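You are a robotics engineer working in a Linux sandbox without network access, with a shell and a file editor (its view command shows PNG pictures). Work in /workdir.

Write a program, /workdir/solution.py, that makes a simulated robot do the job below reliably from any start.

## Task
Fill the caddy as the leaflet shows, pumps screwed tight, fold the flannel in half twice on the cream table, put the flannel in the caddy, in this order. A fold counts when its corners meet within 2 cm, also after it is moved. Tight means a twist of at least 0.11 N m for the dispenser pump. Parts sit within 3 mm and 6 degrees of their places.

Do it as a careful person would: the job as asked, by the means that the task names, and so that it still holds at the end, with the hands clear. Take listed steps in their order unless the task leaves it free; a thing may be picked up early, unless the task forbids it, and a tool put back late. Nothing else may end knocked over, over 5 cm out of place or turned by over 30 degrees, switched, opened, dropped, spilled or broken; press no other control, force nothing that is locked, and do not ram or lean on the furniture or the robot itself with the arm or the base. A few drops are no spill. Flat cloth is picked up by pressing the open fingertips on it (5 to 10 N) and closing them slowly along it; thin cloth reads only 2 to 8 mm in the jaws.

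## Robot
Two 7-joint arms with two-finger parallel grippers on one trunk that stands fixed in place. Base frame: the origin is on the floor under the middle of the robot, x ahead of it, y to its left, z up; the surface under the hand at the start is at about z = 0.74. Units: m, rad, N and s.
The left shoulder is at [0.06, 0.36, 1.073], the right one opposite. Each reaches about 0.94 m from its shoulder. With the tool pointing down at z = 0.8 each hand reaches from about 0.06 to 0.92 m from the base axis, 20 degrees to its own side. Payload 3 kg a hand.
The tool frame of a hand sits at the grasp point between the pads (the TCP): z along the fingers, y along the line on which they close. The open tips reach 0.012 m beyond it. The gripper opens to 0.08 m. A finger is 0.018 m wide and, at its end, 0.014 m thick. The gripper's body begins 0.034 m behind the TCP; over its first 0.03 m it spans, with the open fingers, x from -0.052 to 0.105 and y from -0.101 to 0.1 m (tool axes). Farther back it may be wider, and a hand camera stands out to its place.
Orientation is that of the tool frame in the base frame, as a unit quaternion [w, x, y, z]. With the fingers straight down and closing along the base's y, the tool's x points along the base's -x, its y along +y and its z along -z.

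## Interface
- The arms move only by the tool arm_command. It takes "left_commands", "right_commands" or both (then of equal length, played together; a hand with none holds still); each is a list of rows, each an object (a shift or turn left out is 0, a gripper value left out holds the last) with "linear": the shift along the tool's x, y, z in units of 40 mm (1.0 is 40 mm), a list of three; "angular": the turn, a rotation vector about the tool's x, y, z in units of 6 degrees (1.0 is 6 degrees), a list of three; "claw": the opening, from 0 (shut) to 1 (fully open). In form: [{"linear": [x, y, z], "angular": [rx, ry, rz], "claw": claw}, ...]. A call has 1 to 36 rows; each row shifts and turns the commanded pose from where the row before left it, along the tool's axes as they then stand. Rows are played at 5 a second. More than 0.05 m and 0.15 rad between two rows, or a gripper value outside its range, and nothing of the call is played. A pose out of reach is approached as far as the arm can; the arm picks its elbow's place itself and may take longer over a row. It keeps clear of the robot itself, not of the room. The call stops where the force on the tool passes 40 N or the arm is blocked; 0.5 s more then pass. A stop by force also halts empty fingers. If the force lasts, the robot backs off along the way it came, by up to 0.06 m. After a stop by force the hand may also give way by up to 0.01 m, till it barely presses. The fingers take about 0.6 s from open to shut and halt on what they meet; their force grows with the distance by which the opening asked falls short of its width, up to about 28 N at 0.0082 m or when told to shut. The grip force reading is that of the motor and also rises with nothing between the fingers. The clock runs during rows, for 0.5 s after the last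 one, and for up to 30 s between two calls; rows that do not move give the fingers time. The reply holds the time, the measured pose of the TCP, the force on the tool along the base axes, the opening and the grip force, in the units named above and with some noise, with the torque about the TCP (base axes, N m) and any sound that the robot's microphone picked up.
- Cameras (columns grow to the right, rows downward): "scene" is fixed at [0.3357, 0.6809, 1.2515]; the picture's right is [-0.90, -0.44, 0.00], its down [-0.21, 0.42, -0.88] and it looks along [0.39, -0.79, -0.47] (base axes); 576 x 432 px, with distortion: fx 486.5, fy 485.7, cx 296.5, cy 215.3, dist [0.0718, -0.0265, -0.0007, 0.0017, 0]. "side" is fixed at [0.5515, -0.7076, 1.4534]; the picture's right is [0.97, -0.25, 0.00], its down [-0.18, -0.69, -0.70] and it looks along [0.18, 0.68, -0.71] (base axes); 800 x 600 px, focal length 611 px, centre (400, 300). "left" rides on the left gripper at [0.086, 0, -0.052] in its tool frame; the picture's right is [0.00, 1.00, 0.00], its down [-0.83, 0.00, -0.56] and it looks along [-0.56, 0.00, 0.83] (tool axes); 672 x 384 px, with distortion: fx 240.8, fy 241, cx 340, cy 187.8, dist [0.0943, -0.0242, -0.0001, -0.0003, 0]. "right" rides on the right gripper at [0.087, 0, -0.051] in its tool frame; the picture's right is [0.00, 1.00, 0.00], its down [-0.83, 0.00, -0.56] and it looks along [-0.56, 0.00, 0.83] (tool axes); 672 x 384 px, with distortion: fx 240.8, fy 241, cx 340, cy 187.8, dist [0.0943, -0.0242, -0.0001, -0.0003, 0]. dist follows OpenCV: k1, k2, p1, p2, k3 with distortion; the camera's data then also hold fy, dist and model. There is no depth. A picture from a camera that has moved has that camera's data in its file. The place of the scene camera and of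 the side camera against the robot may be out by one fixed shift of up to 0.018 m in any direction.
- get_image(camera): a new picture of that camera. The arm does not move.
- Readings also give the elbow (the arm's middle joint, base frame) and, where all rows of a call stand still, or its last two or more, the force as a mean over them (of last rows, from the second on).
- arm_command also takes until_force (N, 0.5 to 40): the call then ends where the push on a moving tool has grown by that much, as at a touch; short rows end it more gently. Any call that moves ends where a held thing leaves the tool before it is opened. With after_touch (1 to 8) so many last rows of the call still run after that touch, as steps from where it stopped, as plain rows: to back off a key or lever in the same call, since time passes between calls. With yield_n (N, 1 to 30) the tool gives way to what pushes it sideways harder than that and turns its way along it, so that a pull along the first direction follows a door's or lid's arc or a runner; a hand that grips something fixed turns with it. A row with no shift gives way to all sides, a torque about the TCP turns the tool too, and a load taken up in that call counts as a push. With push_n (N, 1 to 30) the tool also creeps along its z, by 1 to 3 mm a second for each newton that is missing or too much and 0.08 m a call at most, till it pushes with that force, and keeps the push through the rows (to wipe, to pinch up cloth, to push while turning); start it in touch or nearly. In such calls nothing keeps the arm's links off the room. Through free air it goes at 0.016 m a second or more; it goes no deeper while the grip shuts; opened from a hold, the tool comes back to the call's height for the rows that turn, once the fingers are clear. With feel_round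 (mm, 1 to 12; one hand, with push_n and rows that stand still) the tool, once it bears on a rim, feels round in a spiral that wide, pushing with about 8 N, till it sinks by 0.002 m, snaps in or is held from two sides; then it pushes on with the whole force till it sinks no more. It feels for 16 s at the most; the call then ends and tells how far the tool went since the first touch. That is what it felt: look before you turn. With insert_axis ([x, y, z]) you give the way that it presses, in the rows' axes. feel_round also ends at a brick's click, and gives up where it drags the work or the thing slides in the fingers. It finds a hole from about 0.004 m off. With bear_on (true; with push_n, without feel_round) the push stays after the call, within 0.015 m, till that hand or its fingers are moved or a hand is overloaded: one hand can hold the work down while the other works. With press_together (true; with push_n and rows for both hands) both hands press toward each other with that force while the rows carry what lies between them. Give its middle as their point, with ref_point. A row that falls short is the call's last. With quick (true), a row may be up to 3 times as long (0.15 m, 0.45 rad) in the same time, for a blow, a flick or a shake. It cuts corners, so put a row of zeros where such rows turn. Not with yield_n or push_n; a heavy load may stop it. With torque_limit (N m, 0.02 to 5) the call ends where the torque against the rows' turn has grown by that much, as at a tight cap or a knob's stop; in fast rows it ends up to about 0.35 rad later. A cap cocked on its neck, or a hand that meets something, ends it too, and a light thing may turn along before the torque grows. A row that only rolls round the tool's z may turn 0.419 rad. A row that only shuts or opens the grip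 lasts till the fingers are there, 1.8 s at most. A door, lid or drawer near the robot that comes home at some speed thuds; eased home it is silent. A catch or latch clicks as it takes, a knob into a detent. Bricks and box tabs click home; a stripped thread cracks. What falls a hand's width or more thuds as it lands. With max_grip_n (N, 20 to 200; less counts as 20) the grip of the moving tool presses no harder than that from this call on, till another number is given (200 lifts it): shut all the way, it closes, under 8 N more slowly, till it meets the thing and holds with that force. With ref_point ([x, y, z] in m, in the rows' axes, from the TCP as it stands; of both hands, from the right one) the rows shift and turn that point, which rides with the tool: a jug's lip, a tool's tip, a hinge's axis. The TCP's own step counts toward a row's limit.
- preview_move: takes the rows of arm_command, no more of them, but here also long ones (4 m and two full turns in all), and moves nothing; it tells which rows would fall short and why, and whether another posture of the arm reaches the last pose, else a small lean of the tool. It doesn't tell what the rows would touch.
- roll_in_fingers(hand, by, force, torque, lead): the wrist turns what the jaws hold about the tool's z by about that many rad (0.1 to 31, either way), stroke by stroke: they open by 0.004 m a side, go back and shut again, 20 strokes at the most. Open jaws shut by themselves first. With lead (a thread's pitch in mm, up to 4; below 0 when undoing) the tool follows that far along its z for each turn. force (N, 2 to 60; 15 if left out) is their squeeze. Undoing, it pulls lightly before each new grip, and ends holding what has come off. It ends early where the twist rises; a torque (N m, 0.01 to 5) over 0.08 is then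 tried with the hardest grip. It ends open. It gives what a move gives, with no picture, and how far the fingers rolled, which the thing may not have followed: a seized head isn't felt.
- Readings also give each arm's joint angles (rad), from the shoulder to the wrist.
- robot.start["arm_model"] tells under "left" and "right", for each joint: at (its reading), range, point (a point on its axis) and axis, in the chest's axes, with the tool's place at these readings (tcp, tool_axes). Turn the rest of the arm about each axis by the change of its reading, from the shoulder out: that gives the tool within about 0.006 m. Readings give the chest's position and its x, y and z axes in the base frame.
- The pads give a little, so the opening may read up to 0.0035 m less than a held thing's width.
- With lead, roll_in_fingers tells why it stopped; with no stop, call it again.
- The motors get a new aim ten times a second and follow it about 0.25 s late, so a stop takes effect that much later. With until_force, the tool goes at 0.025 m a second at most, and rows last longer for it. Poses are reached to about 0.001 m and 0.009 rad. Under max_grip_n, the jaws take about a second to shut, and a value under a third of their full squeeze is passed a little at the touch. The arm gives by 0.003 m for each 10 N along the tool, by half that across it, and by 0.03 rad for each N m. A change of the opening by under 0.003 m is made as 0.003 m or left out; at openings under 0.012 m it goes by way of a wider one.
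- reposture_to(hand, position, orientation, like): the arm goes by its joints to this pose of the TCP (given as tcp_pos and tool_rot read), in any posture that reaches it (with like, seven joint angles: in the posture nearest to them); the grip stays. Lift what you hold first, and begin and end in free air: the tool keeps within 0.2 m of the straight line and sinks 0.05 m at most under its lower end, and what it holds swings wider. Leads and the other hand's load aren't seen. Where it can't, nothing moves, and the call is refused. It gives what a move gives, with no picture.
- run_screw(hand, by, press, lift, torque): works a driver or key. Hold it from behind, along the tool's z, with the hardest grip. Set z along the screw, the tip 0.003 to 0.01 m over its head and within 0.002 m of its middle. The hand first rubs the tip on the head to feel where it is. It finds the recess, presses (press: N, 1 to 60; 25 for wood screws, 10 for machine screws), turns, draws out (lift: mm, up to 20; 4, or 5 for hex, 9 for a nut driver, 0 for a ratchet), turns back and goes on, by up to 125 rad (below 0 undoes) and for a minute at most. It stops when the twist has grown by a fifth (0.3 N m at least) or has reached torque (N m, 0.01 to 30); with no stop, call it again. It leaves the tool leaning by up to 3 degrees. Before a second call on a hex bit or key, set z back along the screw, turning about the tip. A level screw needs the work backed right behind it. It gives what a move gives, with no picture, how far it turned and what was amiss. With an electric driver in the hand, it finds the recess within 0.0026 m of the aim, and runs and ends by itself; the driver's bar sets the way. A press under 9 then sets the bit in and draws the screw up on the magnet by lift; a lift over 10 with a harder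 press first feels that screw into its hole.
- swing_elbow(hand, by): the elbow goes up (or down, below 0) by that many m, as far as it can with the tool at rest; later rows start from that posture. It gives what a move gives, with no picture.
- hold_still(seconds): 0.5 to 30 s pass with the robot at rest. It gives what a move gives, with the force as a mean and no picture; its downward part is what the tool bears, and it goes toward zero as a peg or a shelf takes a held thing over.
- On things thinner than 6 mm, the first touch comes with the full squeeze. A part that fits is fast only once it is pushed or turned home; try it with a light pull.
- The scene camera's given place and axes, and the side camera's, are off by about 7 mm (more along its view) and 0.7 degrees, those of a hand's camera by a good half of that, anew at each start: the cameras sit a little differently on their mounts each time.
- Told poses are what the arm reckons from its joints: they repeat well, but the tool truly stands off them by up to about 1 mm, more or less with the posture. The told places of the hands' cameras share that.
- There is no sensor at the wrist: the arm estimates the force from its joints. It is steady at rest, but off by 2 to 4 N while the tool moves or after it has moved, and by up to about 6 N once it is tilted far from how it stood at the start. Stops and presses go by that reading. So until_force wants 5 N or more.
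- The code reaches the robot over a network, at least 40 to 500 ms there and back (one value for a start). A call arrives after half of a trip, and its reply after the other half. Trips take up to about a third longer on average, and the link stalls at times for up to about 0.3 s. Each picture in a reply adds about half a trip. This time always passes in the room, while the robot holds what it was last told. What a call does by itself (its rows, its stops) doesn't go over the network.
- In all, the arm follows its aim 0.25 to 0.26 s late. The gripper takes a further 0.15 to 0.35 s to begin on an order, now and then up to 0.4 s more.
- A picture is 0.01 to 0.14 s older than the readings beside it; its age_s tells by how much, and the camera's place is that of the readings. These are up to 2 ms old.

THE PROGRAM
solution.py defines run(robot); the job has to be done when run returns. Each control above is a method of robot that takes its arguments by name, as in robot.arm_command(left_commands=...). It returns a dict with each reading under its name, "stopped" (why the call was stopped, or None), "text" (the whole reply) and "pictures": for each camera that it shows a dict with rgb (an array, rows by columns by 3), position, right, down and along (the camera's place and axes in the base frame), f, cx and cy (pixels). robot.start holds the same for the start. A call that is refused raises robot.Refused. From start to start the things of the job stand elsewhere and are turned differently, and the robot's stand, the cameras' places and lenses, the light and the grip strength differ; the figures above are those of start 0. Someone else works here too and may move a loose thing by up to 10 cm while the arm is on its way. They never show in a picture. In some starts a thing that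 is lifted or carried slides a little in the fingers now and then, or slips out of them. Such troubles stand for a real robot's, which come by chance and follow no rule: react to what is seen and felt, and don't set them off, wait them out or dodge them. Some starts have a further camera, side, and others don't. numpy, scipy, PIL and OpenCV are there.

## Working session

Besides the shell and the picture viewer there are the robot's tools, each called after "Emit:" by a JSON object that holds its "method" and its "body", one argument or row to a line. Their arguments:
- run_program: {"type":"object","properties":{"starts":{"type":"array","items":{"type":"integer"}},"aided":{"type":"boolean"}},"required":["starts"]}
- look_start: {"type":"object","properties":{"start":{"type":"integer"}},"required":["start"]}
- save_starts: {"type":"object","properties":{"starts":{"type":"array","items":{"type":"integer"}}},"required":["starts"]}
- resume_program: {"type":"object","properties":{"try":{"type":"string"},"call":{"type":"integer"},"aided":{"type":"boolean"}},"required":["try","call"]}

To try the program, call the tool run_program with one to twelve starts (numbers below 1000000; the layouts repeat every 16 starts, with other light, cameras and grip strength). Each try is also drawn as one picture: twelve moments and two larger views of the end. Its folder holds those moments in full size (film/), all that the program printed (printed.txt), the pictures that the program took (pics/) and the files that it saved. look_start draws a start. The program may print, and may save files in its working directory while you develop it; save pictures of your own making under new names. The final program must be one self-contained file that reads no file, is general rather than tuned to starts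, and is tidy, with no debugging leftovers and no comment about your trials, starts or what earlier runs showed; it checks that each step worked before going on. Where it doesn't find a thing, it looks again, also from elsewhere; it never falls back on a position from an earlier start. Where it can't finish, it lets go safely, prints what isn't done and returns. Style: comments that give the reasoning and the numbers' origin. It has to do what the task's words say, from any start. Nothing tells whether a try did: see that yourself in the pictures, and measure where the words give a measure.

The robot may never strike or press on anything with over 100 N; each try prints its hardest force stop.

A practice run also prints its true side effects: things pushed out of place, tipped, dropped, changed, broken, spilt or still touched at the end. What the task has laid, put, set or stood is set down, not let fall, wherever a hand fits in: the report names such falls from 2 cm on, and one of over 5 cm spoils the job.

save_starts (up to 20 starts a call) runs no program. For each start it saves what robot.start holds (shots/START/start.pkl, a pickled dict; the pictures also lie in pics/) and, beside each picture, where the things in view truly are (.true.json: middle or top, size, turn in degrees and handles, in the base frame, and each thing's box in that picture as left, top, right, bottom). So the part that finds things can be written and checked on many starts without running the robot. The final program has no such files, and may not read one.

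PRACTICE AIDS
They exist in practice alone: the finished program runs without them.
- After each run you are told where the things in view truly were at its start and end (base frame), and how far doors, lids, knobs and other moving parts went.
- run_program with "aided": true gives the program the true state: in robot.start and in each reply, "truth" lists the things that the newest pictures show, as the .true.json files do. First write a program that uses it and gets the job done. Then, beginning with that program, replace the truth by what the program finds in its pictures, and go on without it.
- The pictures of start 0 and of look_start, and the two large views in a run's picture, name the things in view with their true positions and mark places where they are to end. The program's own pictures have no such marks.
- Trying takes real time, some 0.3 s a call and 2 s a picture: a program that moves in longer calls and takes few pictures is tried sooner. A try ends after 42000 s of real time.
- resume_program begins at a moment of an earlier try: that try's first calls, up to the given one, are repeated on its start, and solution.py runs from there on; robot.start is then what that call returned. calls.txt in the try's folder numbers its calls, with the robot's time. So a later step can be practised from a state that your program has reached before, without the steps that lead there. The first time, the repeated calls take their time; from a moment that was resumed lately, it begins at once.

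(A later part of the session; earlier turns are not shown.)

```bash
cd /workdir; cat src/80_flannel.py
```

```text
# ---------------------------------------------------------------------------------------------
# Folding the flannel
# ---------------------------------------------------------------------------------------------
# How an edge of 1 or 2 layers is pinched: the opening; the outer finger's gap from the edge; how
# much higher the inner fingertip stands, which is the cloth's pressed thickness.
PINCHES = {1: (0.05, 0.009, 0.0035), 2: (0.058, 0.009, 0.0065)}
HELD = 0.0015           # each layer keeps the shut jaws at least so far apart
# Fingertips that sink about 5 mm into a pile catch its top layer alone. These heights over the table feel for
# it, from four layers down to one.
TOP_LAYER = np.linspace(0.0195, 0.0015, 5)
FINGER = 0.014          # a fingertip's thickness
LINE = 0.135            # the y about which the flannel is spread: both arms reach far enough there
# In the second fold the upper layer becomes the inner one, whose way round the bend is shorter by pi
# times the layers' spacing. It is laid with a wave that takes up about that length, else its corner
# would stick out by more than 2 cm.
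SLACK = 0.023
ABREAST = 0.222         # the two hands can't come nearer to each other than this
# The outline after 0, 1 and 2 folds: its short side (from, to) and its long side (from, to). The
# upper bounds are passed where the corners lie more than about 2 cm apart.
SHAPES = [(0.265, 0.3, 0.265, 0.3), (0.125, 0.153, 0.27, 0.303), (0.12, 0.153, 0.13, 0.164)]

# Laying it in the tray shifts the layers by up to 5 mm, so a wider gap than 15 mm between the corners is
# worth folding again; with each new folding the bound comes nearer to the 20 mm that count.
GAPS = (0.015, 0.016, 0.018, 0.02)


def jaw(xy, z, inward, side, lean=0.0, slant=0.0):
    """The pose for an edge: closing along the heading `inward`, the camera to that side of it (1: left).
    The fingers `lean` inward and `slant` along the edge, the way the camera looks."""
    return Pose(at(xy, z), tool(inward - 90 * side, lean, inward) @ rotation([0.0, -math.radians(slant), 0.0]))


def folds_in(outline):
    """How many folds the outline shows, or None if it isn't a neat rectangle."""
    short, long = outline.sides
    for folds, (a, b, c, d) in enumerate(SHAPES):
        if a < short < b and c < long < d and outline.area > 0.84 * short * long:
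            return folds
    return None


def near_hem(outline):
    """The left and right corner of a hem that lies free toward the robot, or None."""
    found = []
    for (i, _, _), (j, _, _) in itertools.permutations(outline.tips(), 2):
        left, right = outline.points[i], outline.points[j]
        inward = wrap(heading(left - right) - 90)
        # Between two corners that don't share a hem, the outline strays far from the straight line.
        if (0.225 < dist(left, right) < 0.295 and abs(inward) < 40 and outline.bow(i, j) < 0.06
                and max(left[0], right[0]) < 0.75 and (outline.middle - left) @ towards(inward) > 0):
            found.append((outline.bow(i, j) + 0.3 * abs(dist(left, right) - SIDE), (left, right)))
    return min(found, key=lambda hem: hem[0], default=(0, None))[1]


def wedge(outline):
    """Of a flannel that trails to the left from a tip: a spot on its top flap near that flap's end, and
    the tip. None if it lies otherwise."""
    tip = outline.points[outline.farthest(-90)]
    along, inward = unit(outline.middle - tip), heading(outline.middle - tip) - 90
    cut = (outline.points[np.abs((outline.points - tip) @ along - 0.23) < 0.004] - tip) @ towards(inward)
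    if abs(wrap(inward)) > 35 or tip[0] > 0.75 or len(cut) < 2:
        return None
    return tip + along * 0.23 + towards(inward) * min((cut.min() + cut.max()) / 2, cut.min() + 0.075), tip


class Folding:
    """The flannel is spread and folded by both hands, watched by the left one's camera."""

    def __init__(self, arms, scene):
        self.arms, self.scene = arms, scene
        self.left, self.right = arms.hands
        self.sides = {self.left: 1, self.right: -1}
        self.last_y = 0.27      # where to look for it first: it lies to the left of the caddy
        self.folds = 0
        self.holders = []       # the hands that have shut on it
        self.steps = []         # what has been tried on it
        self.passed = False     # whether its corners, as they lie, have been judged

    def overview(self):
        """The flannel's whole outline from above."""
        left, right = self.left, self.right
        for xy in ((0.66, self.last_y), (0.6, self.last_y), (0.63, 0.15), (0.63, 0.4), (0.63, -0.1)):
            self.arms.insist(self.arms.move({left: [left.overhead(left.pose), Pose(at(xy, 1.02), tool())],
                                             right: [right.overhead(right.pose), REST['right']]}, opening=WIDE, settle=1))
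            left.untwist()
            right.untwist()
            with contextlib.suppress(Trouble):
                outline = Outline(left.look(), LAYER * 2 ** self.folds)
                if outline.seen.mean() > 0.97:
                    self.last_y = outline.middle[1]
                    return outline
        raise Trouble('the flannel was not found')

    def keep_clear(self, outline):
        """Note where the flannel lies, so that the caddy isn't slid into it, and take the left hand away."""
        polygon = cv2.boxPoints(cv2.minAreaRect(outline.points.astype(np.float32))).astype(float)
        self.scene.heaps = [Thing(Body('flannel', 'pink', [Prism(polygon, 0.0, 0.04)]), Pose.standing(0, 0, 0))]
        self.left.travel(REST['left'])

    def carry(self, stages, layers=1, **options):
        """Move the hands that hold the flannel from stage to stage; they must still hold it then."""
        arrived = self.arms.move({hand: [stage[hand] for stage in stages] for hand in stages[0]}, **options)
        if any(hand.width < HELD * layers for hand in stages[0]):
            raise Trouble('the flannel is not between the fingers')
        self.arms.insist(arrived or not self.arms.stopped)

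    def pinch(self, spots, layers):
        """Take the flannel by its edge. spots: {hand: (point on the edge, heading inward, side)}.

        The inner fingertip presses on the cloth and stays put, so that the cloth doesn't shift. The
        outer one slides along the table and shoves the edge up against it. The hand leans so that
        both tips bear at once; aiming 3 to 6 mm too deep gives the 5 to 10 N a tip that this takes.
        """
        opening, gap, step = PINCHES[layers]
        sink, shut = 0.002 + 0.001 * layers, 0.0045 * layers

        def stance(point, inward, side, width, slant):
            lean = min(math.degrees(math.asin(step / (width + FINGER))), 20)
            cos, sin = towards(lean)
            return jaw(point + towards(inward) * (opening - gap - cos * width / 2 - TIP * sin),
                       TABLE + sin * (width / 2 + FINGER) + TIP * cos - sink + slant * 1e-4, inward, side, lean, slant)

        widths = np.linspace(opening, shut, 1 + math.ceil((opening - shut) / 0.006))
        for slant in range(0, 25, 2):
            paths = {hand: [stance(*spot, width, slant) for width in widths] for hand, spot in spots.items()}
            if all(hand.stretch(pose) < 0.695 for hand, path in paths.items() for pose in path):
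                break
        for hand, path in paths.items():
            self.check_room(hand, path[0], opening)
        self.arms.insist(self.arms.move({hand: [path[0].shifted(UP * 0.05), path[0].shifted(UP * 0.012)]
                                         for hand, path in paths.items()}, opening=opening, settle=1))
        self.arms.insist(self.arms.move({hand: path[:1] for hand, path in paths.items()},
                                        speed=0.04, settle=1, pressing=True))
        self.holders += spots
        # The fingers start a row later than the arm, so the first row only lifts a hair.
        paths = {hand: [path[0].shifted(UP * 0.0002)] + path[1:] for hand, path in paths.items()}
        if self.arms.play(paths, [*widths[1:], 0.0], pressing=True):
            self.arms.play({hand: [hand.aim] * 2 for hand in spots}, [None] * 2, pressing=True)
        else:
            self.arms.grip(list(spots), 0.0)
        self.carry([{hand: hand.aim.shifted(UP * 0.025) for hand in spots}], layers, speed=0.08)

    def check_room(self, hand, pose, opening):
        points = pose.points(gripper(opening))
        if hand.stretch(pose) > 0.7 or any(thing.gap(points) < LEAST_ROOM for thing in self.scene.known()):
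            raise Trouble('the flannel lies where the hand cannot take it')

    def let_go(self, inward, opening, share=1.0):
        """Open so that the finger on the `inward` side stays put, or by that share, and doesn't drag the cloth."""
        steps = np.array([1, 2, 3, 4, 4, 4]) / 4
        self.arms.play({hand: [hand.aim.shifted(at(-towards(angle) * share * opening / 2 * k, 0.0012 * k)) for k in steps]
                        for hand, angle in inward.items()}, [*(0.006 + opening * steps[:4]), None, None])
        self.holders = []

    def open_up(self, opening):
        self.arms.grip(self.holders, opening)
        self.holders = []

    def put_down(self):
        """After a trouble: lay down what a hand still holds, over the table, and let go."""
        holders, self.holders = [hand for hand in self.holders if hand.width > HELD], []
        if holders and min(hand.pose.p[2] for hand in holders) > TABLE + 0.08:
            hand = holders[0]
            other, side = next(other for other in self.sides if other is not hand), self.sides[hand]
            other.grip(WIDE)
            other.move(other.overhead(other.pose), REST[other.name])
            hand.move(hand.leaning(at(hand.pose.xy, 1.1), 0), hand.leaning([0.7, LINE + side * 0.15, 1.1], 0),
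                      hand.leaning([0.66, LINE - side * 0.1, TABLE + 0.03], 90 * side), speed=0.15)
            holders, self.folds = [hand], 0
        for hand in holders:
            hand.move(hand.pose.raised_to(TABLE + 0.032), speed=0.1)
            hand.grip(0.05)

    def tip_grips(self, outline, inset):
        """The tips that the left hand reaches: their angle, their place, and the pose that has the
        fingertips on the table, `inset` from the tip and closing across it."""
        grips = []
        for k, angle, inward in outline.tips():
            tip, yaw = outline.points[k], heading(outline.middle - outline.points[k]) + 6
            poses = [Pose(at(tip + towards(inward) * inset, TABLE + TIP + slant * 1e-4), tool(yaw + turn, slant, yaw))
                     for slant in range(0, 31, 5) for turn in (0, 180)]
            grips += [(angle, tip, pose) for pose in poses if self.left.reaches(pose)][:1]
        if not grips:
            raise Trouble('no corner of the flannel is within reach')
        return grips

    def take_tip(self, tip, pose, heights):
        """Nip a tip after a close look, since one that stands up is misplaced from afar."""
        self.left.travel(pose.raised_to(TABLE + 0.09), 0.04)
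        seen = min(Outline(self.left.look(), LAYER * 2 ** self.folds).points, key=lambda point: dist(point, tip))
        if dist(seen, tip) > 0.03:
            raise Trouble('the flannel is not where it was')
        self.nip(pose.shifted(at(seen - tip, 0.0)), heights)

    def nip(self, pose, heights):
        """Press the left hand's open fingertips on the flannel and close them slowly along it, at one
        height after the other, till they hold some of it."""
        hand = self.left
        self.check_room(hand, pose, 0.04)
        for height in heights:
            hand.move(pose.shifted(UP * (height + 0.024)), opening=0.04, settle=2)
            # One layer takes up to 8 N at the lowest height; on a thicker spot the hand stops higher.
            hand.move(pose.shifted(UP * height), speed=0.04, settle=1, pressing=True, until_force=13)
            pressed, self.holders = hand.aim, [hand]
            # Rows that move a hair keep their 0.2 s, so the fingers close along the cloth in 1.2 s or more.
            if not self.arms.play({hand: [pressed.shifted(UP * 0.0003 * (k % 2)) for k in range(8)]},
                                  [*np.linspace(0.04, 0.0, 7)[1:], None, None], pressing=True):
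                hand.grip(0.0)
            hand.move(pressed.shifted(UP * 0.012), speed=0.08, settle=1)
            if hand.width > HELD:
                return
        raise Trouble('the flannel is not between the fingers')

    def drag_out(self, outline):
        """Take a heap by its sharpest near corner and drag that along the table's edge, past the
        middle. The cloth trails out behind it, with a hem toward the robot."""
        hand = self.left
        _, tip, pose = min(self.tip_grips(outline, 0.023), key=lambda grip: grip[0] + 400 * grip[1][0])
        self.take_tip(tip, pose, TOP_LAYER[-1:])
        way = ((max(tip[0] - 0.022, 0.645), tip[1] - 0.005, -30), (0.645, LINE + 0.195, 30),
               (0.645, LINE + 0.09, 80), (0.66, LINE - 0.11, 100))
        self.last_y = LINE
        self.carry([{hand: hand.leaning([x, y, TABLE + 0.025], yaw)} for x, y, yaw in way], speed=0.15)
        self.open_up(0.06)

    def lay_anew(self, outline):
        """Let the flannel hang by a tip off the table's edge, so that its folds fall out, and draw it over
        the edge and round to the right. By a corner it comes to lie as a triangle, a hem toward the robot."""
        hand = self.left
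        if self.folds:
            # The loose corners are on the near right.
            _, tip, pose = min(self.tip_grips(outline, 0.04), key=lambda grip: grip[1].sum())
        else:
            # What hangs lowest is always a corner and ends on the left; the other tips get their turns too.
            grips = sorted(self.tip_grips(outline, 0.03), key=lambda grip: -grip[1][1])
            _, tip, pose = grips[max(self.steps.count(self.lay_anew) - 2, 0) % len(grips)]
        self.take_tip(tip, pose, TOP_LAYER[0 if self.folds == 2 else 2:])
        self.folds, self.last_y = 0, LINE + 0.05
        # The side corners hang on the tip's side of the fingers; that is to face right as they come over
        # the edge. Leaning back keeps the wrist away from the shoulder.
        yaw = heading(-hand.pose.R[:, 0])
        flip = 180 * (towards(yaw) @ (outline.middle - tip) < 0)
        lifted = hand.leaning(at(hand.pose.xy, 1.0), yaw)
        way = [Pose([x, LINE + 0.285, z], tool(90 - flip, lean, 180))
               for x, z, lean in ((0.64, 1.08, 0), (0.5, 1.02, 30), (0.5, 0.9, 25), (0.62, 0.8, 0))]
        way += [hand.leaning([x, LINE + y, TABLE + 0.03], turn - flip)
                for x, y, turn in ((0.76, 0.225, 60), (0.79, 0.085, 50), (0.69, -0.115, 45))]
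        self.carry([{hand: pose} for pose in [lifted, *hand.route(lifted, way[0]), way[1]]], speed=0.15, settle=2)
        self.carry([{hand: pose} for pose in way[2:]], speed=0.15)
        self.open_up(0.06)

    def hover(self, left, right):
        """Bring both hands over these spots, from where their cameras see them close."""
        inward, across = heading(left - right) - 90, unit(left - right)
        inset = min(0.022, (dist(left, right) - ABREAST) / 2)
        self.arms.insist(self.arms.move(
            {hand: [hand.leaning(at(spot - across * side * inset + towards(inward) * 0.02, TABLE + 0.1), inward - 90 * side)]
             for (hand, side), spot in zip(self.sides.items(), (left, right))}, opening=0.05, settle=1))

    def take_hem(self, left, right, slack=0.0):
        """Pinch a hem near both its corners, after a close look at each. Returns half the hands' distance."""
        inward = heading(left - right) - 90
        self.hover(left, right)
        seen = [Outline(hand.look()).corner(inward + side * 135, near=corner)[0]
                for (hand, side), corner in zip(self.sides.items(), (left, right))]
        if max(dist(seen[0], left), dist(seen[1], right)) > 0.05 or not 0.2 < dist(*seen) < 0.3:
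            raise Trouble('the flannel is not where it was')
        left, right = seen
        inward, across = heading(left - right) - 90, unit(left - right)
        inset = float(np.clip((dist(left, right) - slack - ABREAST) / 2, 0.008, 0.025))
        self.pinch({hand: (corner - across * side * inset, inward, side)
                    for (hand, side), corner in zip(self.sides.items(), seen)}, 1)
        return dist(left, right) / 2 - inset

    def abreast(self, half, x, z, lean=0, y=None, inward=0):
        """Both hands side by side, leaning more where they must to reach."""
        poses = {}
        for hand, side in self.sides.items():
            xy = np.array([x, LINE if y is None else y]) + towards(inward + 90) * side * max(half, ABREAST / 2)
            pose = jaw(xy, z, inward, side, lean)
            poses[hand] = pose if hand.stretch(pose) < 0.695 else hand.leaning(pose.p, inward - 90 * side, least=lean)
        return poses

    def hang(self, half):
        """Let the flannel hang free just off the table's edge, where its creases fall out. Drawn
        forward from there, it comes over the edge flat."""
        self.last_y = LINE
        self.carry([{hand: hand.pose.raised_to(TABLE + 0.13) for hand in self.sides}, self.abreast(half, 0.63, 1.04),
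                    self.abreast(half, 0.52, 1.04), self.abreast(half, 0.52, 0.97)], speed=0.15, settle=2)

    def lay_flat(self, half):
        self.hang(half)
        self.carry([self.abreast(half, 0.62, 0.93), self.abreast(half, 0.8, 0.8, 25), self.abreast(half, 0.84, 0.785, 30)],
                   speed=0.13)
        self.open_up(0.05)

    def spread(self, outline):
        """Lay the flannel out flat, held by its near hem."""
        self.lay_flat(self.take_hem(*near_hem(outline)) + 0.003)

    def open_out(self, outline):
        """Lay a wedge out flat, held by its tip and by its top flap, which ends in the next corner."""
        flap, tip = wedge(outline)
        inward = heading(flap - tip) - 90
        self.hover(flap, tip)
        close = Outline(self.right.look())
        tip = close.points[close.farthest(inward - 90, near=tip)]
        # The slant keeps the wrists apart.
        self.nip(jaw(flap, TABLE + TIP + 0.001, inward, 1, slant=10), TOP_LAYER[1:])
        self.pinch({self.right: (tip + towards(inward + 90) * 0.015 - towards(inward) * 0.012, inward, -1)}, 1)
        self.lay_flat(ABREAST / 2)

    def first_fold(self, outline):
        """Lay the flannel out from its hem till the other hem lies on the table, then bring the held
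        one back onto that. The last 6 cm go by two looks at the lower corners."""
        half = self.take_hem(outline.corner(135)[0], outline.corner(-135)[0], SLACK) + 0.0015
        self.hang(half)
        self.carry([self.abreast(half, 0.62, 0.93), self.abreast(half, 0.812, 0.84, 20), self.abreast(half, 0.715, 0.8)],
                   speed=0.12, settle=1)
        for short, z in ((0.018, 0.778), (0.0, 0.775)):
            left, right = (lower_corner(hand.look(), 0, -90 * side) for hand, side in self.sides.items())
            inward = heading(left - right) - 90
            if abs(dist(left, right) - SIDE) > 0.03 or abs(wrap(inward)) > 20:
                raise Trouble('the lower hem does not lie flat')
            # Once let go, the pinched hem falls 30 mm in front of the TCP. The slack is given at the left
            # end, which is folded next; that shift skews the flap by 6.3 degrees, so the hands turn against it.
            x, y = (left + right) / 2 + towards(inward) * (0.03 + short) - towards(inward + 90) * (SLACK / 2 + 0.001)
            self.carry([self.abreast(half - SLACK / 2, x, z, 0, y, inward - 6.3)], speed=0.07, settle=1)
        self.let_go({hand: inward for hand in self.sides}, 0.045)
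        self.folds = 1

    def second_fold(self, outline):
        """Take the left end by both layers, about midway, and lay it on the right end."""
        hand = self.left
        left, right = (outline.points[outline.farthest(angle)] for angle in (135, -135))
        inward = heading(right - left)
        ahead, back, depth = towards(inward + 90), -towards(inward), 0.06
        self.arms.insist(hand.move(jaw(left + ahead * depth - back * 0.02, TABLE + 0.11, inward, -1), opening=0.05, settle=1))
        close = Outline(hand.look(), 2 * LAYER)
        corner = close.points[close.farthest(inward - 135)]
        if dist(corner, left) > 0.035:
            raise Trouble('the flannel is not where it was')
        self.pinch({hand: (close.edge_point(corner, ahead, depth, back), inward, -1)}, 2)

        def over(xy, z):
            return {hand: jaw(xy + ahead * depth, z, inward, -1)}

        # The pinched end falls 42 mm beyond the TCP once let go.
        middle = (corner + right) / 2
        self.carry([over(middle + back * 0.045, 0.835), over(middle - back * 0.005, 0.84),
                    over(right + back * 0.062, 0.797)], speed=0.1, settle=1)
        with contextlib.suppress(Trouble):
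            seen = lower_corner(hand.look(), inward + 180, inward + 90)
            right = seen if dist(seen, right) < 0.03 else right
        self.carry([over(right + back * 0.042 - ahead * 0.004, 0.785)], speed=0.06, settle=1)
        self.let_go({hand: inward + 180}, 0.055, 0.7)
        hand.move(hand.pose.shifted(at(-back * 0.02, 0.05)), speed=0.08)
        self.folds = 2

    def corner_gap(self, outline):
        """How far apart the four loose corners lie, by two level looks from beyond the table's edge."""
        hand, inward, planes = self.right, wrap(outline.yaw, 90), []
        corner = outline.points[outline.farthest(inward - 135)]
        for go, yaw in ((hand.travel, inward - 18), (functools.partial(hand.move, settle=1), inward - 50)):
            pose = viewpoint(at(corner, TABLE + 0.013), yaw, 88, 0.16)
            points = pose.points(gripper(WIDE))
            go(pose.shifted(UP * max(0.0, TABLE + 0.006 - points[points[:, 0] > RIM - 0.015, 2].min(initial=1.0))))
            planes.append(layer_ends(hand.look(), corner, hand.cream))
        hand.travel(REST['right'])
        hand.untwist()
        corners = [np.linalg.solve(*map(np.array, zip(*pair))) for pair in zip(*planes)]
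        return max(dist(a, b) for a, b in itertools.combinations(corners, 2))

    def corners_meet(self, outline):
        """Whether to go on with the flannel as it is folded."""
        foldings = self.steps.count(self.second_fold)
        if not self.passed:
            self.keep_clear(outline)
            gap = self.corner_gap(outline)
            self.passed = gap < GAPS[min(foldings, len(GAPS)) - 1]
            if not self.passed:
                print(f"The flannel's corners lie {gap * 1000:.0f} mm apart.")
                self.passed = foldings >= len(GAPS)
        return self.passed

    def next_step(self, outline):
        """The step that suits the flannel as it lies. Where one has not helped twice running, it would
        not help again, and the flannel is laid anew. Only the first heap is worth a drag."""
        (left, left_fault), (right, right_fault) = outline.corner(135), outline.corner(-135)
        if self.folds:
            step = self.second_fold if self.folds == folds_in(outline) == 1 else self.lay_anew
        elif max(left_fault, right_fault) < 0.005 and 0.265 < dist(left, right) < 0.295 and outline.area > 0.055:
            step = self.first_fold
        elif self.steps[-1:] == [self.lay_anew] and wedge(outline):
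            step = self.open_out
        elif near_hem(outline):
            step = self.spread
        else:
            step = self.lay_anew if self.steps else self.drag_out
        return self.lay_anew if self.steps[-2:] == [step] * 2 else step

    def fold(self):
        """Take the flannel, step by step as it is seen to lie, to two folds. Returns its outline then."""
        for _ in range(12):
            outline = self.overview()
            if outline.area > 0.05:     # too large to be folded
                self.folds = 0
            if self.folds == folds_in(outline) == 2 and self.corners_meet(outline):
                self.keep_clear(outline)
                return outline
            self.steps.append(self.next_step(outline))
            self.passed = False
            self.steps[-1](outline)
        raise Trouble('the flannel does not come to lie neatly')
```

```bash
cd /workdir; cat src/00_head.py src/10_geometry.py src/50_motion.py src/90_run.py src/85_stowing.py; cat dev/e26.py; cat dev/spy.py; cat dev/r3.py
```

```text
"""Fill the basin caddy as its leaflet shows, fold the flannel twice and lay it in the tray."""
import collections
import contextlib
import functools
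import heapq
import itertools
import math

import cv2
import numpy as np
from scipy.optimize import least_squares
from scipy.spatial.transform import Rotation


class Trouble(Exception):
    """A step can't be completed."""


def retried(step, recover, tries):
    """Run a step; after a trouble, recover and run it again."""
    for attempt in range(tries):
        try:
            if attempt:
                recover()
            return step()
        except Trouble as trouble:
            if attempt == tries - 1:
                raise
            print('Trying again:', trouble)


# ---------------------------------------------------------------------------------------------
# Geometry. Lengths are in m; headings, yaws and leans are in degrees.
# ---------------------------------------------------------------------------------------------
TABLE = 0.74
UP = np.array([0.0, 0.0, 1.0])


def unit(v):
    return np.asarray(v, float) / np.linalg.norm(v)


def heading(v):
    return math.degrees(math.atan2(v[1], v[0]))


def towards(angle):
    return np.array([math.cos(math.radians(angle)), math.sin(math.radians(angle))])


def wrap(angle, period=360.0):
    return (angle + period / 2) % period - period / 2


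def at(xy, z):
    return np.array([xy[0], xy[1], z])


def dist(a, b):
    return float(np.linalg.norm(np.subtract(a, b)))


def rotation(vector):
    return Rotation.from_rotvec(vector).as_matrix()


def rotvec(matrix):
    return Rotation.from_matrix(matrix).as_rotvec()


def yawed(angle):
    (c, s) = towards(angle)
    return np.array([[c, -s, 0.0], [s, c, 0.0], [0.0, 0.0, 1.0]])


def tipped(lean, toward):
    """The turn that swings a thing's lower end by `lean` toward the heading `toward`."""
    return rotation(at(towards(toward - 90), 0.0) * math.radians(lean))


def tool(yaw=0.0, lean=0.0, toward=None):
    """Fingers down, the hand's camera looking along `yaw`; then the fingers lean `toward`."""
    return tipped(lean, yaw if toward is None else toward) @ yawed(yaw) @ np.diag([-1.0, 1.0, -1.0])


def box_corners(low, high):
    return np.array(list(itertools.product(*zip(low, high))), float)


class Pose:
    """A place and an orientation."""

    def __init__(self, p, R):
        self.p, self.R = np.array(p, float), np.array(R, float)

    @classmethod
    def standing(cls, x, y, yaw, z=TABLE):
        return cls([x, y, z], yawed(yaw))

    def __matmul__(self, other):
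        return Pose(self.points(other.p), self.R @ other.R)

    def points(self, local):
        return np.asarray(local, float) @ self.R.T + self.p

    def local(self, points):
        return (np.asarray(points, float) - self.p) @ self.R

    def inverse(self):
        return Pose(-self.p @ self.R, self.R.T)

    def shifted(self, by):
        return Pose(self.p + by, self.R)

    def raised_to(self, z):
        return Pose(at(self.p, z), self.R)

    def turned(self, angle):
        return Pose(self.p, self.R @ yawed(angle))

    def nudged(self, step):
        """Shifted by step[:3] and turned by step[3:] (rad), both along its own axes."""
        return self @ Pose(step[:3], rotation(step[3:]))

    def between(self, other, share):
        return Pose(self.p + (other.p - self.p) * share,
                    self.R @ rotation(rotvec(self.R.T @ other.R) * share))

    def angle_to(self, other):
        return math.degrees(np.linalg.norm(rotvec(self.R.T @ other.R)))

    @property
    def xy(self):
        return self.p[:2]

    @property
    def yaw(self):
        return heading(self.R[:, 0])


# ---------------------------------------------------------------------------------------------
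# Moving the arms
# ---------------------------------------------------------------------------------------------
WIDE = 0.08                          # the gripper's full opening
TIP = 0.012                          # how far the fingertips reach beyond the TCP
ROW_SHIFT, ROW_TURN = 0.048, 8.0     # just under a row's limits of 0.05 m and 0.15 rad
EYE, EYE_AXIS = np.array([0.086, 0.0, -0.052]), unit([-0.56, 0.0, 0.83])
EYE_TILT = 34.0                      # the angle between the camera's axis and the fingers
# The hand above the fingers: its slim body, the box on its back and the camera on its stalk.
HAND_BODY = np.vstack([shell([-0.032, -0.103, -0.09], [0.032, 0.103, -0.034]),
                       shell([-0.052, -0.045, -0.11], [-0.032, 0.045, -0.05]),
                       shell([0.04, -0.02, -0.09], [0.106, 0.02, -0.034])])
CRUISE = TABLE + 0.15                # over all that stands on the table: a fitted pump is 0.135 high


@functools.lru_cache(maxsize=32)
def gripper(opening):
    """Points all over the hand, in the tool's frame. Above the pads the fingers splay outward."""
    y = opening / 2
    finger = np.vstack([shell([-0.009, y, -0.012], [0.009, y + 0.015, TIP]),
                        shell([-0.012, y + 0.005, -0.034], [0.012, y + 0.026, -0.012])])
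    return np.vstack([finger, finger * [1, -1, 1], HAND_BODY])


def viewpoint(target, yaw, tilt, distance, roll=0.0):
    """The hand's pose that has its camera look at the target along `yaw`, `tilt` off the vertical."""
    R = tool(yaw, tilt - EYE_TILT)
    sight = R @ EYE_AXIS
    R = rotation(sight * math.radians(roll)) @ R
    return Pose(target - distance * sight - R @ EYE, R)


class Hand:
    """One arm with its gripper and camera, as last read."""

    def __init__(self, arms, name):
        self.arms, self.name = arms, name
        start = arms.robot.start
        self.shoulder = np.add(start['chest position'], start['arm_model'][name]['point'][1])
        self.mount, self.cream = np.zeros(6), None
        self.read(start)
        self.first_joints = list(self.joints)

    def read(self, reply):
        w, x, y, z = reply[self.name + '_tool_rot']
        self.pose = Pose(reply[self.name + '_tcp_pos'], Rotation.from_quat([x, y, z, w]).as_matrix())
        self.aim = self.pose
        self.width = reply[self.name + '_grip_width']
        self.force = np.array(reply[self.name + '_contact_force'])
        self.joints = reply[self.name + '_joint angles']

    def outward(self, p):
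        return heading(np.subtract(p[:2], self.shoulder[:2]))

    def stretch(self, pose):
        """From shoulder to wrist. By arm_model the wrist is 0.207 behind the TCP and 0.088 aside."""
        z = pose.R[:, 2]
        arm = pose.p - 0.207 * z - self.shoulder
        return math.hypot(arm @ z, np.linalg.norm(arm - (arm @ z) * z) - 0.088)

    def twist(self, pose):
        """The hand's yaw against the arm, which is what the last joint has to give."""
        z = pose.R[:, 2]
        upright = rotation(np.cross(z, -UP) / np.sinc(math.acos(np.clip(-z[2], -1, 1)) / math.pi)) @ pose.R
        return wrap(heading(-upright[:, 0]) - self.outward(pose.p))

    def reaches(self, pose):
        # The elbow's stop leaves 0.70 m to the wrist. The last joint gives 119 degrees toward the
        # arm's own side and 209 the other way.
        inward = self.twist(pose) * -np.sign(self.shoulder[1])
        return self.stretch(pose) < 0.697 and -113 < inward < 150

    def leaning(self, p, yaw, toward=None, least=0.0):
        """The pose at p with the least lean that is within the arm's reach."""
        toward = self.outward(p) if toward is None else toward
        for lean in np.arange(least, 60.0, 2.0):
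            pose = Pose(p, tool(yaw, lean, toward))
            if self.stretch(pose) < 0.695:
                break
        return pose

    def move(self, *poses, **options):
        return self.arms.move({self: poses}, **options)

    def route(self, start, end):
        """The poses that lead from one to the other; a wide turn must go the way the wrist can."""
        twists = self.twist(start), self.twist(end)
        middle = (start.p + end.p) / 2
        turn = [self.leaning(middle, self.outward(middle) + np.mean(twists))]
        return turn * int(np.ptp(twists) > 140) + [end]

    def overhead(self, pose):
        """The pose raised till the whole hand is at cruising height, as near as the arm reaches."""
        pose = pose.shifted(UP * max(0.0, CRUISE - pose.points(gripper(WIDE))[:, 2].min()))
        while self.stretch(pose) > 0.695:
            pose = pose.shifted(at(towards(self.outward(pose.p)) * -0.003, 0.0))
        return pose

    def travel(self, pose, opening=WIDE):
        """Go up, across and down to a pose with the empty hand; the fingers move only once it is up."""
        up, over = self.overhead(self.pose), self.overhead(pose)
        if dist(up.p, self.pose.p) > 0.002:
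            self.arms.insist(self.move(up))
        self.arms.insist(self.move(*self.route(up, over), pose, opening=opening, settle=1))

    def untwist(self):
        """Close to its shoulder the arm may slip into the mirrored posture, with the first and third
        joint wound against each other and no room left. High over the table, that is undone."""
        if abs(self.joints[0] - self.joints[2]) > 2.4 or self.joints[1] < -0.8:
            x, y, z, w = Rotation.from_matrix(self.pose.R).as_quat().tolist()
            self.arms.call('reposture_to', hand=self.name, position=self.pose.p.tolist(), orientation=[w, x, y, z],
                           like=self.first_joints)

    def grip(self, opening):
        self.arms.grip([self], opening)

    def look(self):
        picture = self.arms.robot.get_image(camera=self.name)['pictures'][self.name]
        shot = Shot(picture, self.pose, self.width, self.mount, self.cream)
        self.cream = shot.cream if self.cream is None else self.cream
        return shot


class Arms:
    """Turns poses into rows of arm_command and keeps the readings."""

    def __init__(self, robot):
        self.robot, self.stopped = robot, None
        self.left, self.right = self.hands = Hand(self, 'left'), Hand(self, 'right')

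    def call(self, control, **arguments):
        reply = getattr(self.robot, control)(**arguments)
        self.stopped = reply.get('stopped')
        for hand in self.hands:
            hand.read(reply)
        return reply

    def play(self, paths, openings, pressing=False, **options):
        """Play one pose and one opening (or None) a row for each hand. Tells whether they arrived.

        Rows count from the commanded pose. In free air that is the measured one; a hand that
        is `pressing` stands off it by what the arm gives, so its aim is remembered.
        """
        for first in range(0, len(openings), 36):
            commands = {}
            for hand, path in paths.items():
                rows, before = [], hand.aim
                for pose, opening in zip(path[first:first + 36], openings[first:first + 36]):
                    row = {'linear': (before.local(pose.p) / 0.04).tolist(),
                           'angular': (rotvec(before.R.T @ pose.R) / math.radians(6)).tolist()}
                    rows.append(row if opening is None else {**row, 'claw': float(np.clip(opening / WIDE, 0, 1))})
                    before = pose
                commands[hand.name + '_commands'] = rows
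            ends = {hand: path[:first + 36][-1] for hand, path in paths.items()}
            self.call('arm_command', **commands, **options)
            if self.stopped or any(dist(hand.pose.p, end.p) > 0.009 or hand.pose.angle_to(end) > 5
                                   for hand, end in ends.items()):
                return False
            for hand, end in ends.items():
                hand.aim = end if pressing else hand.pose
        return True

    def move(self, routes, speed=0.24, turn=ROW_TURN, opening=None, settle=0, **options):
        """Go straight from pose to pose, all hands in step."""
        paths = {hand: [hand.aim] for hand in routes}
        for stage in zip(*routes.values()):
            legs = [(hand, path[-1], pose) for (hand, path), pose in zip(paths.items(), stage)]
            count = math.ceil(max(max(dist(a.p, b.p) / min(speed / 5, ROW_SHIFT), a.angle_to(b) / turn, 1e-6)
                                  for _, a, b in legs))
            for hand, a, b in legs:
                paths[hand] += [a.between(b, k / count) for k in range(1, count + 1)]
        paths = {hand: path[1:] + path[-1:] * settle for hand, path in paths.items()}
        return self.play(paths, [opening] * len(next(iter(paths.values()))), **options)

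    def insist(self, arrived):
        if not arrived:
            raise Trouble(self.stopped or 'an arm fell short of its aim')

    def grip(self, hands, opening):
        aims = [hand.aim for hand in hands]
        self.play({hand: [hand.aim] for hand in hands}, [opening])
        if not self.stopped:
            for hand, aim in zip(hands, aims):
                hand.aim = aim


# ---------------------------------------------------------------------------------------------
# The job
# ---------------------------------------------------------------------------------------------
def run(robot):
    arms = Arms(robot)
    scene = Scene(arms.right)
    filling, folding = Filling(arms, scene), Folding(arms, scene)
    stowing = Stowing(folding)

    def look_round():
        folding.keep_clear(folding.overview())
        scene.calibrate()
        scene.survey()
        scene.calibrate_by_caddy(arms.left)

    # The leaflet's order: the soap, both bottles, both pumps. The far pump goes first, so that the
    # near one isn't in the hand's way.
    rigid = [('find the things', look_round)]
    rigid += [(f'put the {part.body.name} in its pocket', functools.partial(filling.put_in, part))
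              for part in (scene.soap, scene.wash, scene.lotion)]
    rigid += [(f'screw a pump onto the {bottle.body.name}', functools.partial(filling.fit_pump, bottle))
              for bottle in (scene.lotion, scene.wash)]
    steps = [(name, step, filling.recover, filling.set_back, 7) for name, step in rigid]
    steps += [('make room beside the caddy', filling.make_room, filling.recover, filling.set_back, 4),
              ('fold the flannel twice', folding.fold, folding.put_down, folding.put_down, 7),
              ('slide the caddy back', filling.put_back, filling.recover, filling.set_back, 4),
              ('lay the flannel in the caddy', stowing.stow, folding.put_down, folding.put_down, 4),
              ('see it lie neatly there', stowing.check_in_tray, folding.put_down, folding.put_down, 1)]

    for done, (_, step, recover, let_go, tries) in enumerate(steps):
        try:
            retried(step, recover, tries)
        except (Trouble, robot.Refused) as trouble:
            print(f'Stopped: {trouble}. Not done:', '; '.join(name for name, *_ in steps[done:]))
            with contextlib.suppress(Trouble, robot.Refused):
                let_go()
            break
    for hand in arms.hands:
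        with contextlib.suppress(Trouble, robot.Refused):
            hand.travel(REST[hand.name])
< truncated lines 367-380 >
... by the point between its fingertips."""
    pose = jaw(xy, z, inward, -1, lean)
    return pose.shifted(-pose.R[:, 2] * TIP)


def near_edge(outline, inward):
    """The point of the folded flannel's near edge by which it is carried."""
    corner = outline.points[outline.farthest(inward - 135)]
    return outline.edge_point(corner, towards(inward + 90), CARRY_AT, -towards(inward))


class Stowing:
    """The left hand slides the flannel and the right one carries it."""

    def __init__(self, folding):
        self.folding, self.arms, self.scene = folding, folding.arms, folding.scene
        self.left, self.right = self.arms.hands

    def slide_to_brink(self, outline):
        """Fingertips that sink 7 mm into the stack press with some 4 N, and it follows them as a whole."""
        hand, inward = self.left, wrap(outline.yaw, 90)
        press = Pose([0.08, HALF - CARRY_AT, TABLE + TIP + 0.015], tool(-90))
        start = Pose.standing(*near_edge(outline, inward), inward, 0.0) @ press
        end = press.shifted([BRINK - OVERHANG, CARRY_Y, 0.0])
        self.folding.check_room(hand, start, 0.04)
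        hand.travel(start.shifted(UP * 0.025), 0.04)
        self.arms.insist(hand.move(start, speed=0.04, settle=2, pressing=True)
                         and hand.move(end, speed=0.05, turn=2, settle=1, pressing=True))
        hand.move(end.shifted(UP * 0.03), speed=0.1)
        hand.travel(REST['left'])

    def clamp(self, lean):
        """Come in level round the overhang, close loosely on it, and tip up to `lean` before shutting.
        Till then the layers are free to slide, and they slide back alike when let go at that lean."""
        hand = self.right
        hand.travel(jaw([BRINK - OVERHANG, CARRY_Y], TABLE + 0.12, 0, -1))
        x, y = near_edge(Outline(hand.look(), 4 * LAYER), 0)
        if abs(BRINK - x - OVERHANG) > 0.008 or abs(y - CARRY_Y) > 0.03:
            raise Trouble("the flannel does not jut out over the table's edge as it should")
        clear = [jaw([0.48, y], 0.86, 0, -1, 10), jaw([0.47, y], 0.75, 0, -1, 90)]
        # The overhang droops, so the lower finger comes in 4 cm under the table's top and scoops it up.
        scoop = [clamping([BRINK, y], z, 0, 90) for z in np.linspace(TABLE - 0.002, TABLE + 0.012, 6)]
        arrived = (hand.move(*clear) and hand.move(scoop[0], speed=0.1, settle=1)
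                   and self.arms.play({hand: scoop[1:]}, np.linspace(WIDE, LOOSE_GRIP, 6)[1:])
                   and hand.move(clamping([BRINK + 0.003, y], TABLE + 0.016, 0, lean), turn=6))
        if arrived:
            hand.grip(0.0)
        if not arrived or hand.width < 4 * HELD:
            self.back_off()
            hand.move(clear[0])
            raise Trouble("the flannel's edge could not be taken")
        self.folding.holders = [hand]

    def carry(self, poses, **options):
        self.folding.carry([{self.right: pose} for pose in poses], 4, **options)

    def back_off(self):
        """Open a little and draw the fingers lengthwise off the edge, which then falls flat."""
        hand, self.folding.holders = self.right, []
        hand.grip(LET_GO)
        hand.move(hand.pose.shifted(hand.pose.R[:, 2] * -0.05), speed=0.05)

    def laying(self, middle, inward, lean):
        """Poses that touch the hanging flannel down on its far side and draw it back till it lies flat
        round `middle`. On the way it settles 8 mm to the right. They lean more where they must to reach."""
        edge = middle - towards(inward) * HALF - towards(inward + 90) * (HALF - CARRY_AT - 0.008)
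        return [next(filter(self.right.reaches, (clamping(edge + towards(inward) * ahead, TABLE + FLOOR + above, inward, more)
                                                 for more in range(lean, 50, 2))), None)
                for ahead, above in ((0.135, 0.2), (0.135, 0.14), (0.13, 0.112), (0.062, 0.068), (0.036, 0.032))]

    def way_into_tray(self):
        """The lean, and the laying, that keep the hand off the pumps and their holder. The tray has 2 cm
        to spare on each side; half of that may be used. Under 20 degrees the lowest layer is held ever shorter."""
        caddy, ways = self.scene.caddy.pose, []
        for lean, x, y, turn in itertools.product(range(20, -1, -4), (0, -0.008), (0, 0.008), (0, -6, 6)):
            way = self.laying(caddy.points([TRAY_X + x, y, 0.0])[:2], caddy.yaw + 90 + turn, lean)
            if all(way):
                poses = [*along(way[0], way[1:] + [way[-1].shifted(way[-1].R[:, 2] * -0.05)])]
                room = min(self.scene.room(pose.points(gripper(LET_GO))) for pose in poses)
                ways.append((3000 * max(0.008 - room, 0) - lean + 200 * (y - x) + abs(turn) / 3, room, lean, way))
        _, room, lean, way = min(ways, key=lambda way: way[0], default=(0, 0, 0, None))
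        if room <= 0:
            raise Trouble('the hand has no room over the tray')
        return lean, way

    def stow(self):
        hand, outline = self.right, self.folding.fold()
        self.scene.relocate(self.scene.caddy)
        if self.scene.caddy.under(at(outline.middle, TABLE)):     # an interrupted attempt has left it there
            return
        self.slide_to_brink(outline)
        lean, way = self.way_into_tray()
        self.clamp(lean)
        # The hand follows the flannel's far side as it lifts, so that this isn't dragged over the edge.
        self.carry([jaw([x, hand.pose.p[1]], z, 0, -1, lean * share)
                    for x, z, share in ((0.565, 0.8, 0.8), (0.61, 0.87, 0.3), (0.63, 0.93, 0.0))], speed=0.1)
        # At 1.04 m its lower edge passes over the pumps.
        over = hand.leaning(at(way[0].xy, 1.04), heading(-way[0].R[:, 0]))
        self.carry([hand.pose.raised_to(1.04), over, *way[:2]], speed=0.15, settle=2)
        self.carry(way[2:], speed=0.07, settle=1)
        self.back_off()

    def check_in_tray(self):
        caddy = self.scene.caddy.pose
        outline = Outline(self.scene.view(caddy.points([TRAY_X, 0.0, 0.0])[:2], 0), FLOOR + 4 * LAYER)
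        if dist(outline.middle, caddy.points([TRAY_X, 0.0, 0.0])[:2]) > 0.035 or outline.sides[1] > 0.19:
            raise Trouble('the flannel does not lie neatly in the tray')


# ---- cloth trials: fold, level view, unfold on purpose, fold again
def gaps(c): return np.round(sorted(np.linalg.norm((c[i]-c[j])[:2])*1000 for i in range(4) for j in range(i))).astype(int).tolist()
def run(robot):
    globals()['S']=Spy(robot); A=Arms(S); sc=Scene(A.right); F=Folding(A,sc); t0=time.time(); out=[]
    try:
        F.keep_clear(F.overview()); sc.calibrate(); sc.calibrate_by_caddy(A.left); pickle.dump({h.name:h.mount for h in A.hands},open('mounts.pkl','wb')); sc.heaps=[]
        ns=F.next_step; nip=F.nip; cg=F.corner_gap
        def next_step(o):
            if len(F.steps)>11: raise RuntimeError('enough')
            r=ns(o); S.cloth('fold1' if F.folds==1 else 'step'); log('STEP',r.__name__,S.n); return r
        def nip2(p,h): nip(p,h); log('NIP %.4f'%(A.left.pose.p[2]-p.p[2]-0.012),A.left.width)
        def rec(): log('RECOVER'); F.put_down()
        def gap(o):
            inward=wrap(o.yaw,90); log('CORNER n%d'%S.n,o.points[o.farthest(inward-135)].round(4).tolist(),round(inward,1)); g=gaps(S.cloth('fold'))[-1]
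            e=cg(o); S.cloth('after'); out.append((g,round(e*1000)))
            if len(out)==1: log('UNFOLDED')
            return 0.03 if len(out)==1 else 0.0
        F.next_step=next_step; F.nip=nip2; F.corner_gap=gap
        retried(F.fold,rec,4)
    except Exception as e: log(traceback.format_exc()); print('EXC',str(e)[:80])
    print(out,[s.__name__[:4] for s in F.steps],round(time.time()-t0))
# ---- dev harness: logs calls, saves pictures, keeps truth
import pickle, time, traceback
_log=open('log.txt','w')
np.set_printoptions(precision=4,suppress=True,linewidth=200)
def log(*a,**k): print(*a,file=_log,flush=True,**k)
class Spy:
    def __init__(s,robot):
        s.r=robot; s.start=robot.start; s.Refused=robot.Refused; s.last=dict(robot.start); s.truth=robot.start.get('truth'); s.n=0; s.tag=None; s.k=0; s.calls=open('rows.txt','w')
    def __getattr__(s,name):
        f=getattr(s.r,name)
        def g(**kw):
            s.k+=1
            try: rep=f(**kw)
            except s.Refused as e: log('REFUSED',name,str(e)[:200]); raise
            s.last.update({k:v for k,v in rep.items() if k!='pictures'})
            if rep.get('truth'): s.truth=rep['truth']
            if name=='get_image':
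                cam=kw['camera']; d=dict(rep['pictures'][cam]); d['readings']={k:v for k,v in s.last.items() if k not in('text','arm_model','pictures')}; d['cam']=cam
                d['rgb']=np.asarray(d['rgb']).astype(np.uint8); s.n+=1
                tag=s.tag or '%03d'%s.n; s.tag=None
                pickle.dump(d,open(f'shot_{tag}.pkl','wb')); log(f'#{s.k} shot',tag,cam)
            elif name!='preview_move':
                l=s.last; ex=[x for x in rep['text'].split('\n') if x and not x.startswith(('left_','right_','chest','time','truth','stops so far')) and 'joints allow' not in x]
                hs=[h for h in('left','right') if h+'_commands' in kw or kw.get('hand')==h]
                print(f"#{s.k} t={l['time']:.1f} {name[:4]}",*[f"{h[0]}{len(kw.get(h+'_commands',[]))} p={l[h+'_tcp_pos']} F={l[h+'_contact_force']} w={l[h+'_grip_width']} g={l[h+'_gripper_force']} j={l[h+'_joint angles']}" for h in hs],' '.join(ex)[:300],file=s.calls,flush=True)
                if ex: log(f"#{s.k} t={l['time']:.1f}",' '.join(ex)[:170])
            return rep
        return g
    def things(s):
        t=s.truth or []
        return t['things'] if isinstance(t,dict) and 'things' in t else t
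    def thing(s,name): return [t for t in s.things() if t['name']==name and 'centre' in t]
    def cloth(s,tag=''):
        t=s.thing('flannel')
        if t:
            if tag: log(tag,'cloth',t[0]['own_corners'],'open',t[0]['lies_open'],'top',t[0]['top_z'],f"#{s.k} t={s.last['time']}")
            return np.array(t[0]['own_corners'])
def start_number():
    import os
    try: return int(os.getcwd().split('start')[-1].split('_')[0])
    except ValueError: return 0
# ---- instrumented full run
NAMES={'caddy':'caddy','soap':'soap bar','hand wash':'hand wash bottle','hand lotion':'hand lotion bottle','pump holder':'pump holder','pump':'dispenser pump'}
def err(thing,pose=None):
    pose=pose or thing.pose; b=thing.body
    if pose is None: return b.name+' None'
    c=pose.points([0,-0.007,-0.0095] if b is PUMP else [0,0,b.corners[:,2].max()/2]); ts=S.thing(NAMES[b.name])
    if not ts: return b.name+' at %s y%.0f'%(c.round(3),pose.yaw)
    t=min(ts,key=lambda t:dist(t['centre'],c)); e=(c-np.array(t['centre']))*1000
    return '%s e=%.1f,%.1f,%.1f y%.1f tilt %s/%.1f'%(b.name,*e,wrap(pose.yaw-t['yaw'],b.symmetry),t.get('tilt'),math.degrees(math.acos(min(1,pose.R[2,2]))))
def now(): return '#%d t=%.0f'%(S.k,S.last['time'])
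def spy_on(cls,name,after,before=None):
    f=getattr(cls,name)
    def g(self,*a,**k):
        if before: before(self,*a,**k)
        try: r=f(self,*a,**k)
        except Trouble as e:
            if not getattr(e,'told',0): log('  !',name,e,now()); e.told=1
            raise
        after(self,r,*a,**k); return r
    g.__name__=name; setattr(cls,name,g)
def gaps(c): return np.round(sorted(np.linalg.norm((c[i]-c[j])[:2])*1000 for i in range(4) for j in range(i))).astype(int).tolist()
SUMMARY=[]
def cloth_note(tag,o=None):
    c=S.cloth(tag)
    if tag=='over2' and c is not None: SUMMARY[:]=[gaps(c)[-1]]
    log(tag,now(),'gaps',c is not None and gaps(c),o and ('sides',o.sides,'area %.4f'%o.area,'folds',folds_in(o),o.middle)); return c
def instrument():
    f0=align
    def al(body,pose,shots,others=(),frame=None,ways=ON_TABLE,**k):
        p,q=f0(body,pose,shots,others,frame,ways,**k); al.all.append(round(q,2))
        if 'mount' in k: log('  mount q%.2f'%q,k['mount'])
        return p,q
    al.all=[]; globals()['align']=al
    spy_on(Scene,'best_fit',lambda s,r,t,st,sh,*a: log('  fit',r,sorted(al.all)[-3:],t.pose is not None and ('a%.2f '%agreement(t.body,t.pose,sh,s.known(t))+err(t))),lambda *a:al.all.clear())
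    spy_on(Scene,'survey',lambda s,r: log('survey',*[err(t) for t in s.things],now(),sep='\n  '))
    spy_on(Scene,'calibrate_by_caddy',lambda s,r,h: pickle.dump({'right':s.hand.mount,'left':h.mount},open('mounts.pkl','wb')))
    spy_on(Filling,'refit_in_hand',lambda s,r,sh,any_way: log('  jaws',al.all,s.was,'->',err(s.carried.thing)),lambda s,sh,any_way:(al.all.clear(),setattr(s,'was',err(s.carried.thing))))
    spy_on(Filling,'move_to',lambda s,r,t,*a: log('moved',t.body.name,now()),lambda s,t,r,*a: log('move',t.body.name,'cost %.0f w %.3f op %.3f pick'%(r.cost,r.width,r.opening),(t.pose@r.held.inverse()).p,round(s.hand.twist(t.pose@r.held.inverse())),round(tilt_of(t.pose@r.held.inverse())),'put',round(s.hand.twist(r.goal@r.held.inverse())),round(tilt_of(r.goal@r.held.inverse())),now()))
    spy_on(Filling,'slide',lambda s,r,g,P: log('slid',r,'grip',g.p,round(g.yaw),round(tilt_of(g)),'miss',(s.scene.caddy.pose.xy-P[-1].xy).round(3),round(s.scene.caddy.pose.yaw-P[-1].yaw),'to',P[-1].xy,round(P[-1].yaw),now()))
    spy_on(Filling,'descend',lambda s,r,p,f: log('  descend',r,'dz %.1f'%(1000*(s.hand.pose.p[2]-p.p[2])),'w',s.hand.width,s.hand.force,now()))
    spy_on(Filling,'screw',lambda s,r,*a,**k: log('screw',r,s.hand.pose.p,now()))
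    for n in('put_in','fit_pump','make_room','put_back','recover'): spy_on(Filling,n,lambda s,r,*a,n=n: log('DONE',n,*[x.body.name for x in a],now()))
    spy_on(Filling,'seen_down',lambda s,r,p,b: log('pump end',r,err(p),err(b),'spout %.0f'%wrap(p.pose.yaw-s.scene.caddy.pose.yaw),[t for t in S.thing('dispenser pump') if dist(t['centre'],p.middle)<0.04]))
    spy_on(Filling,'drag',lambda s,r,t: log('dragged',r,t.body.name,now()))
    spy_on(Filling,'straddle',lambda s,r,p,b: log('straddled',now()))
    spy_on(Folding,'overview',lambda s,r: cloth_note('over%d'%s.folds,r))
    for n in('drag_out','lay_anew','spread','first_fold','second_fold','put_down'): spy_on(Folding,n,lambda s,r,*a,n=n: log('DONE',n,now()))
    spy_on(Folding,'pinch',lambda s,r,sp,l: log('  pinched',l,[h.width for h in sp],now()))
    for n in('slide_to_brink','clamp','back_off','stow'): spy_on(Stowing,n,lambda s,r,*a,n=n: log('DONE',n,*[x for x in a if type(x) is int],s.right.width,now()))
    def ne(o,i,f=near_edge): r=f(o,i); log('  near edge',r); S.cloth('  edge'); return r
    globals()['near_edge']=ne
    spy_on(Stowing,'check_in_tray',lambda s,r: SUMMARY.append((lambda c:c is not None and gaps(c)[-1])(cloth_note('end'))))
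    def lc(*a,f=lower_corner): r=f(*a); log('  lower corner',r); S.cloth('  '); return r
    globals()['lower_corner']=lc
_run=run
def run(robot):
    global S
    S=Spy(robot); t0=time.time(); instrument(); k=start_number()
    try: _run(S)
    except Exception as e: log(traceback.format_exc()); print('EXC',str(e)[:80])
    print(SUMMARY,round(time.time()-t0),S.last['time'])
```

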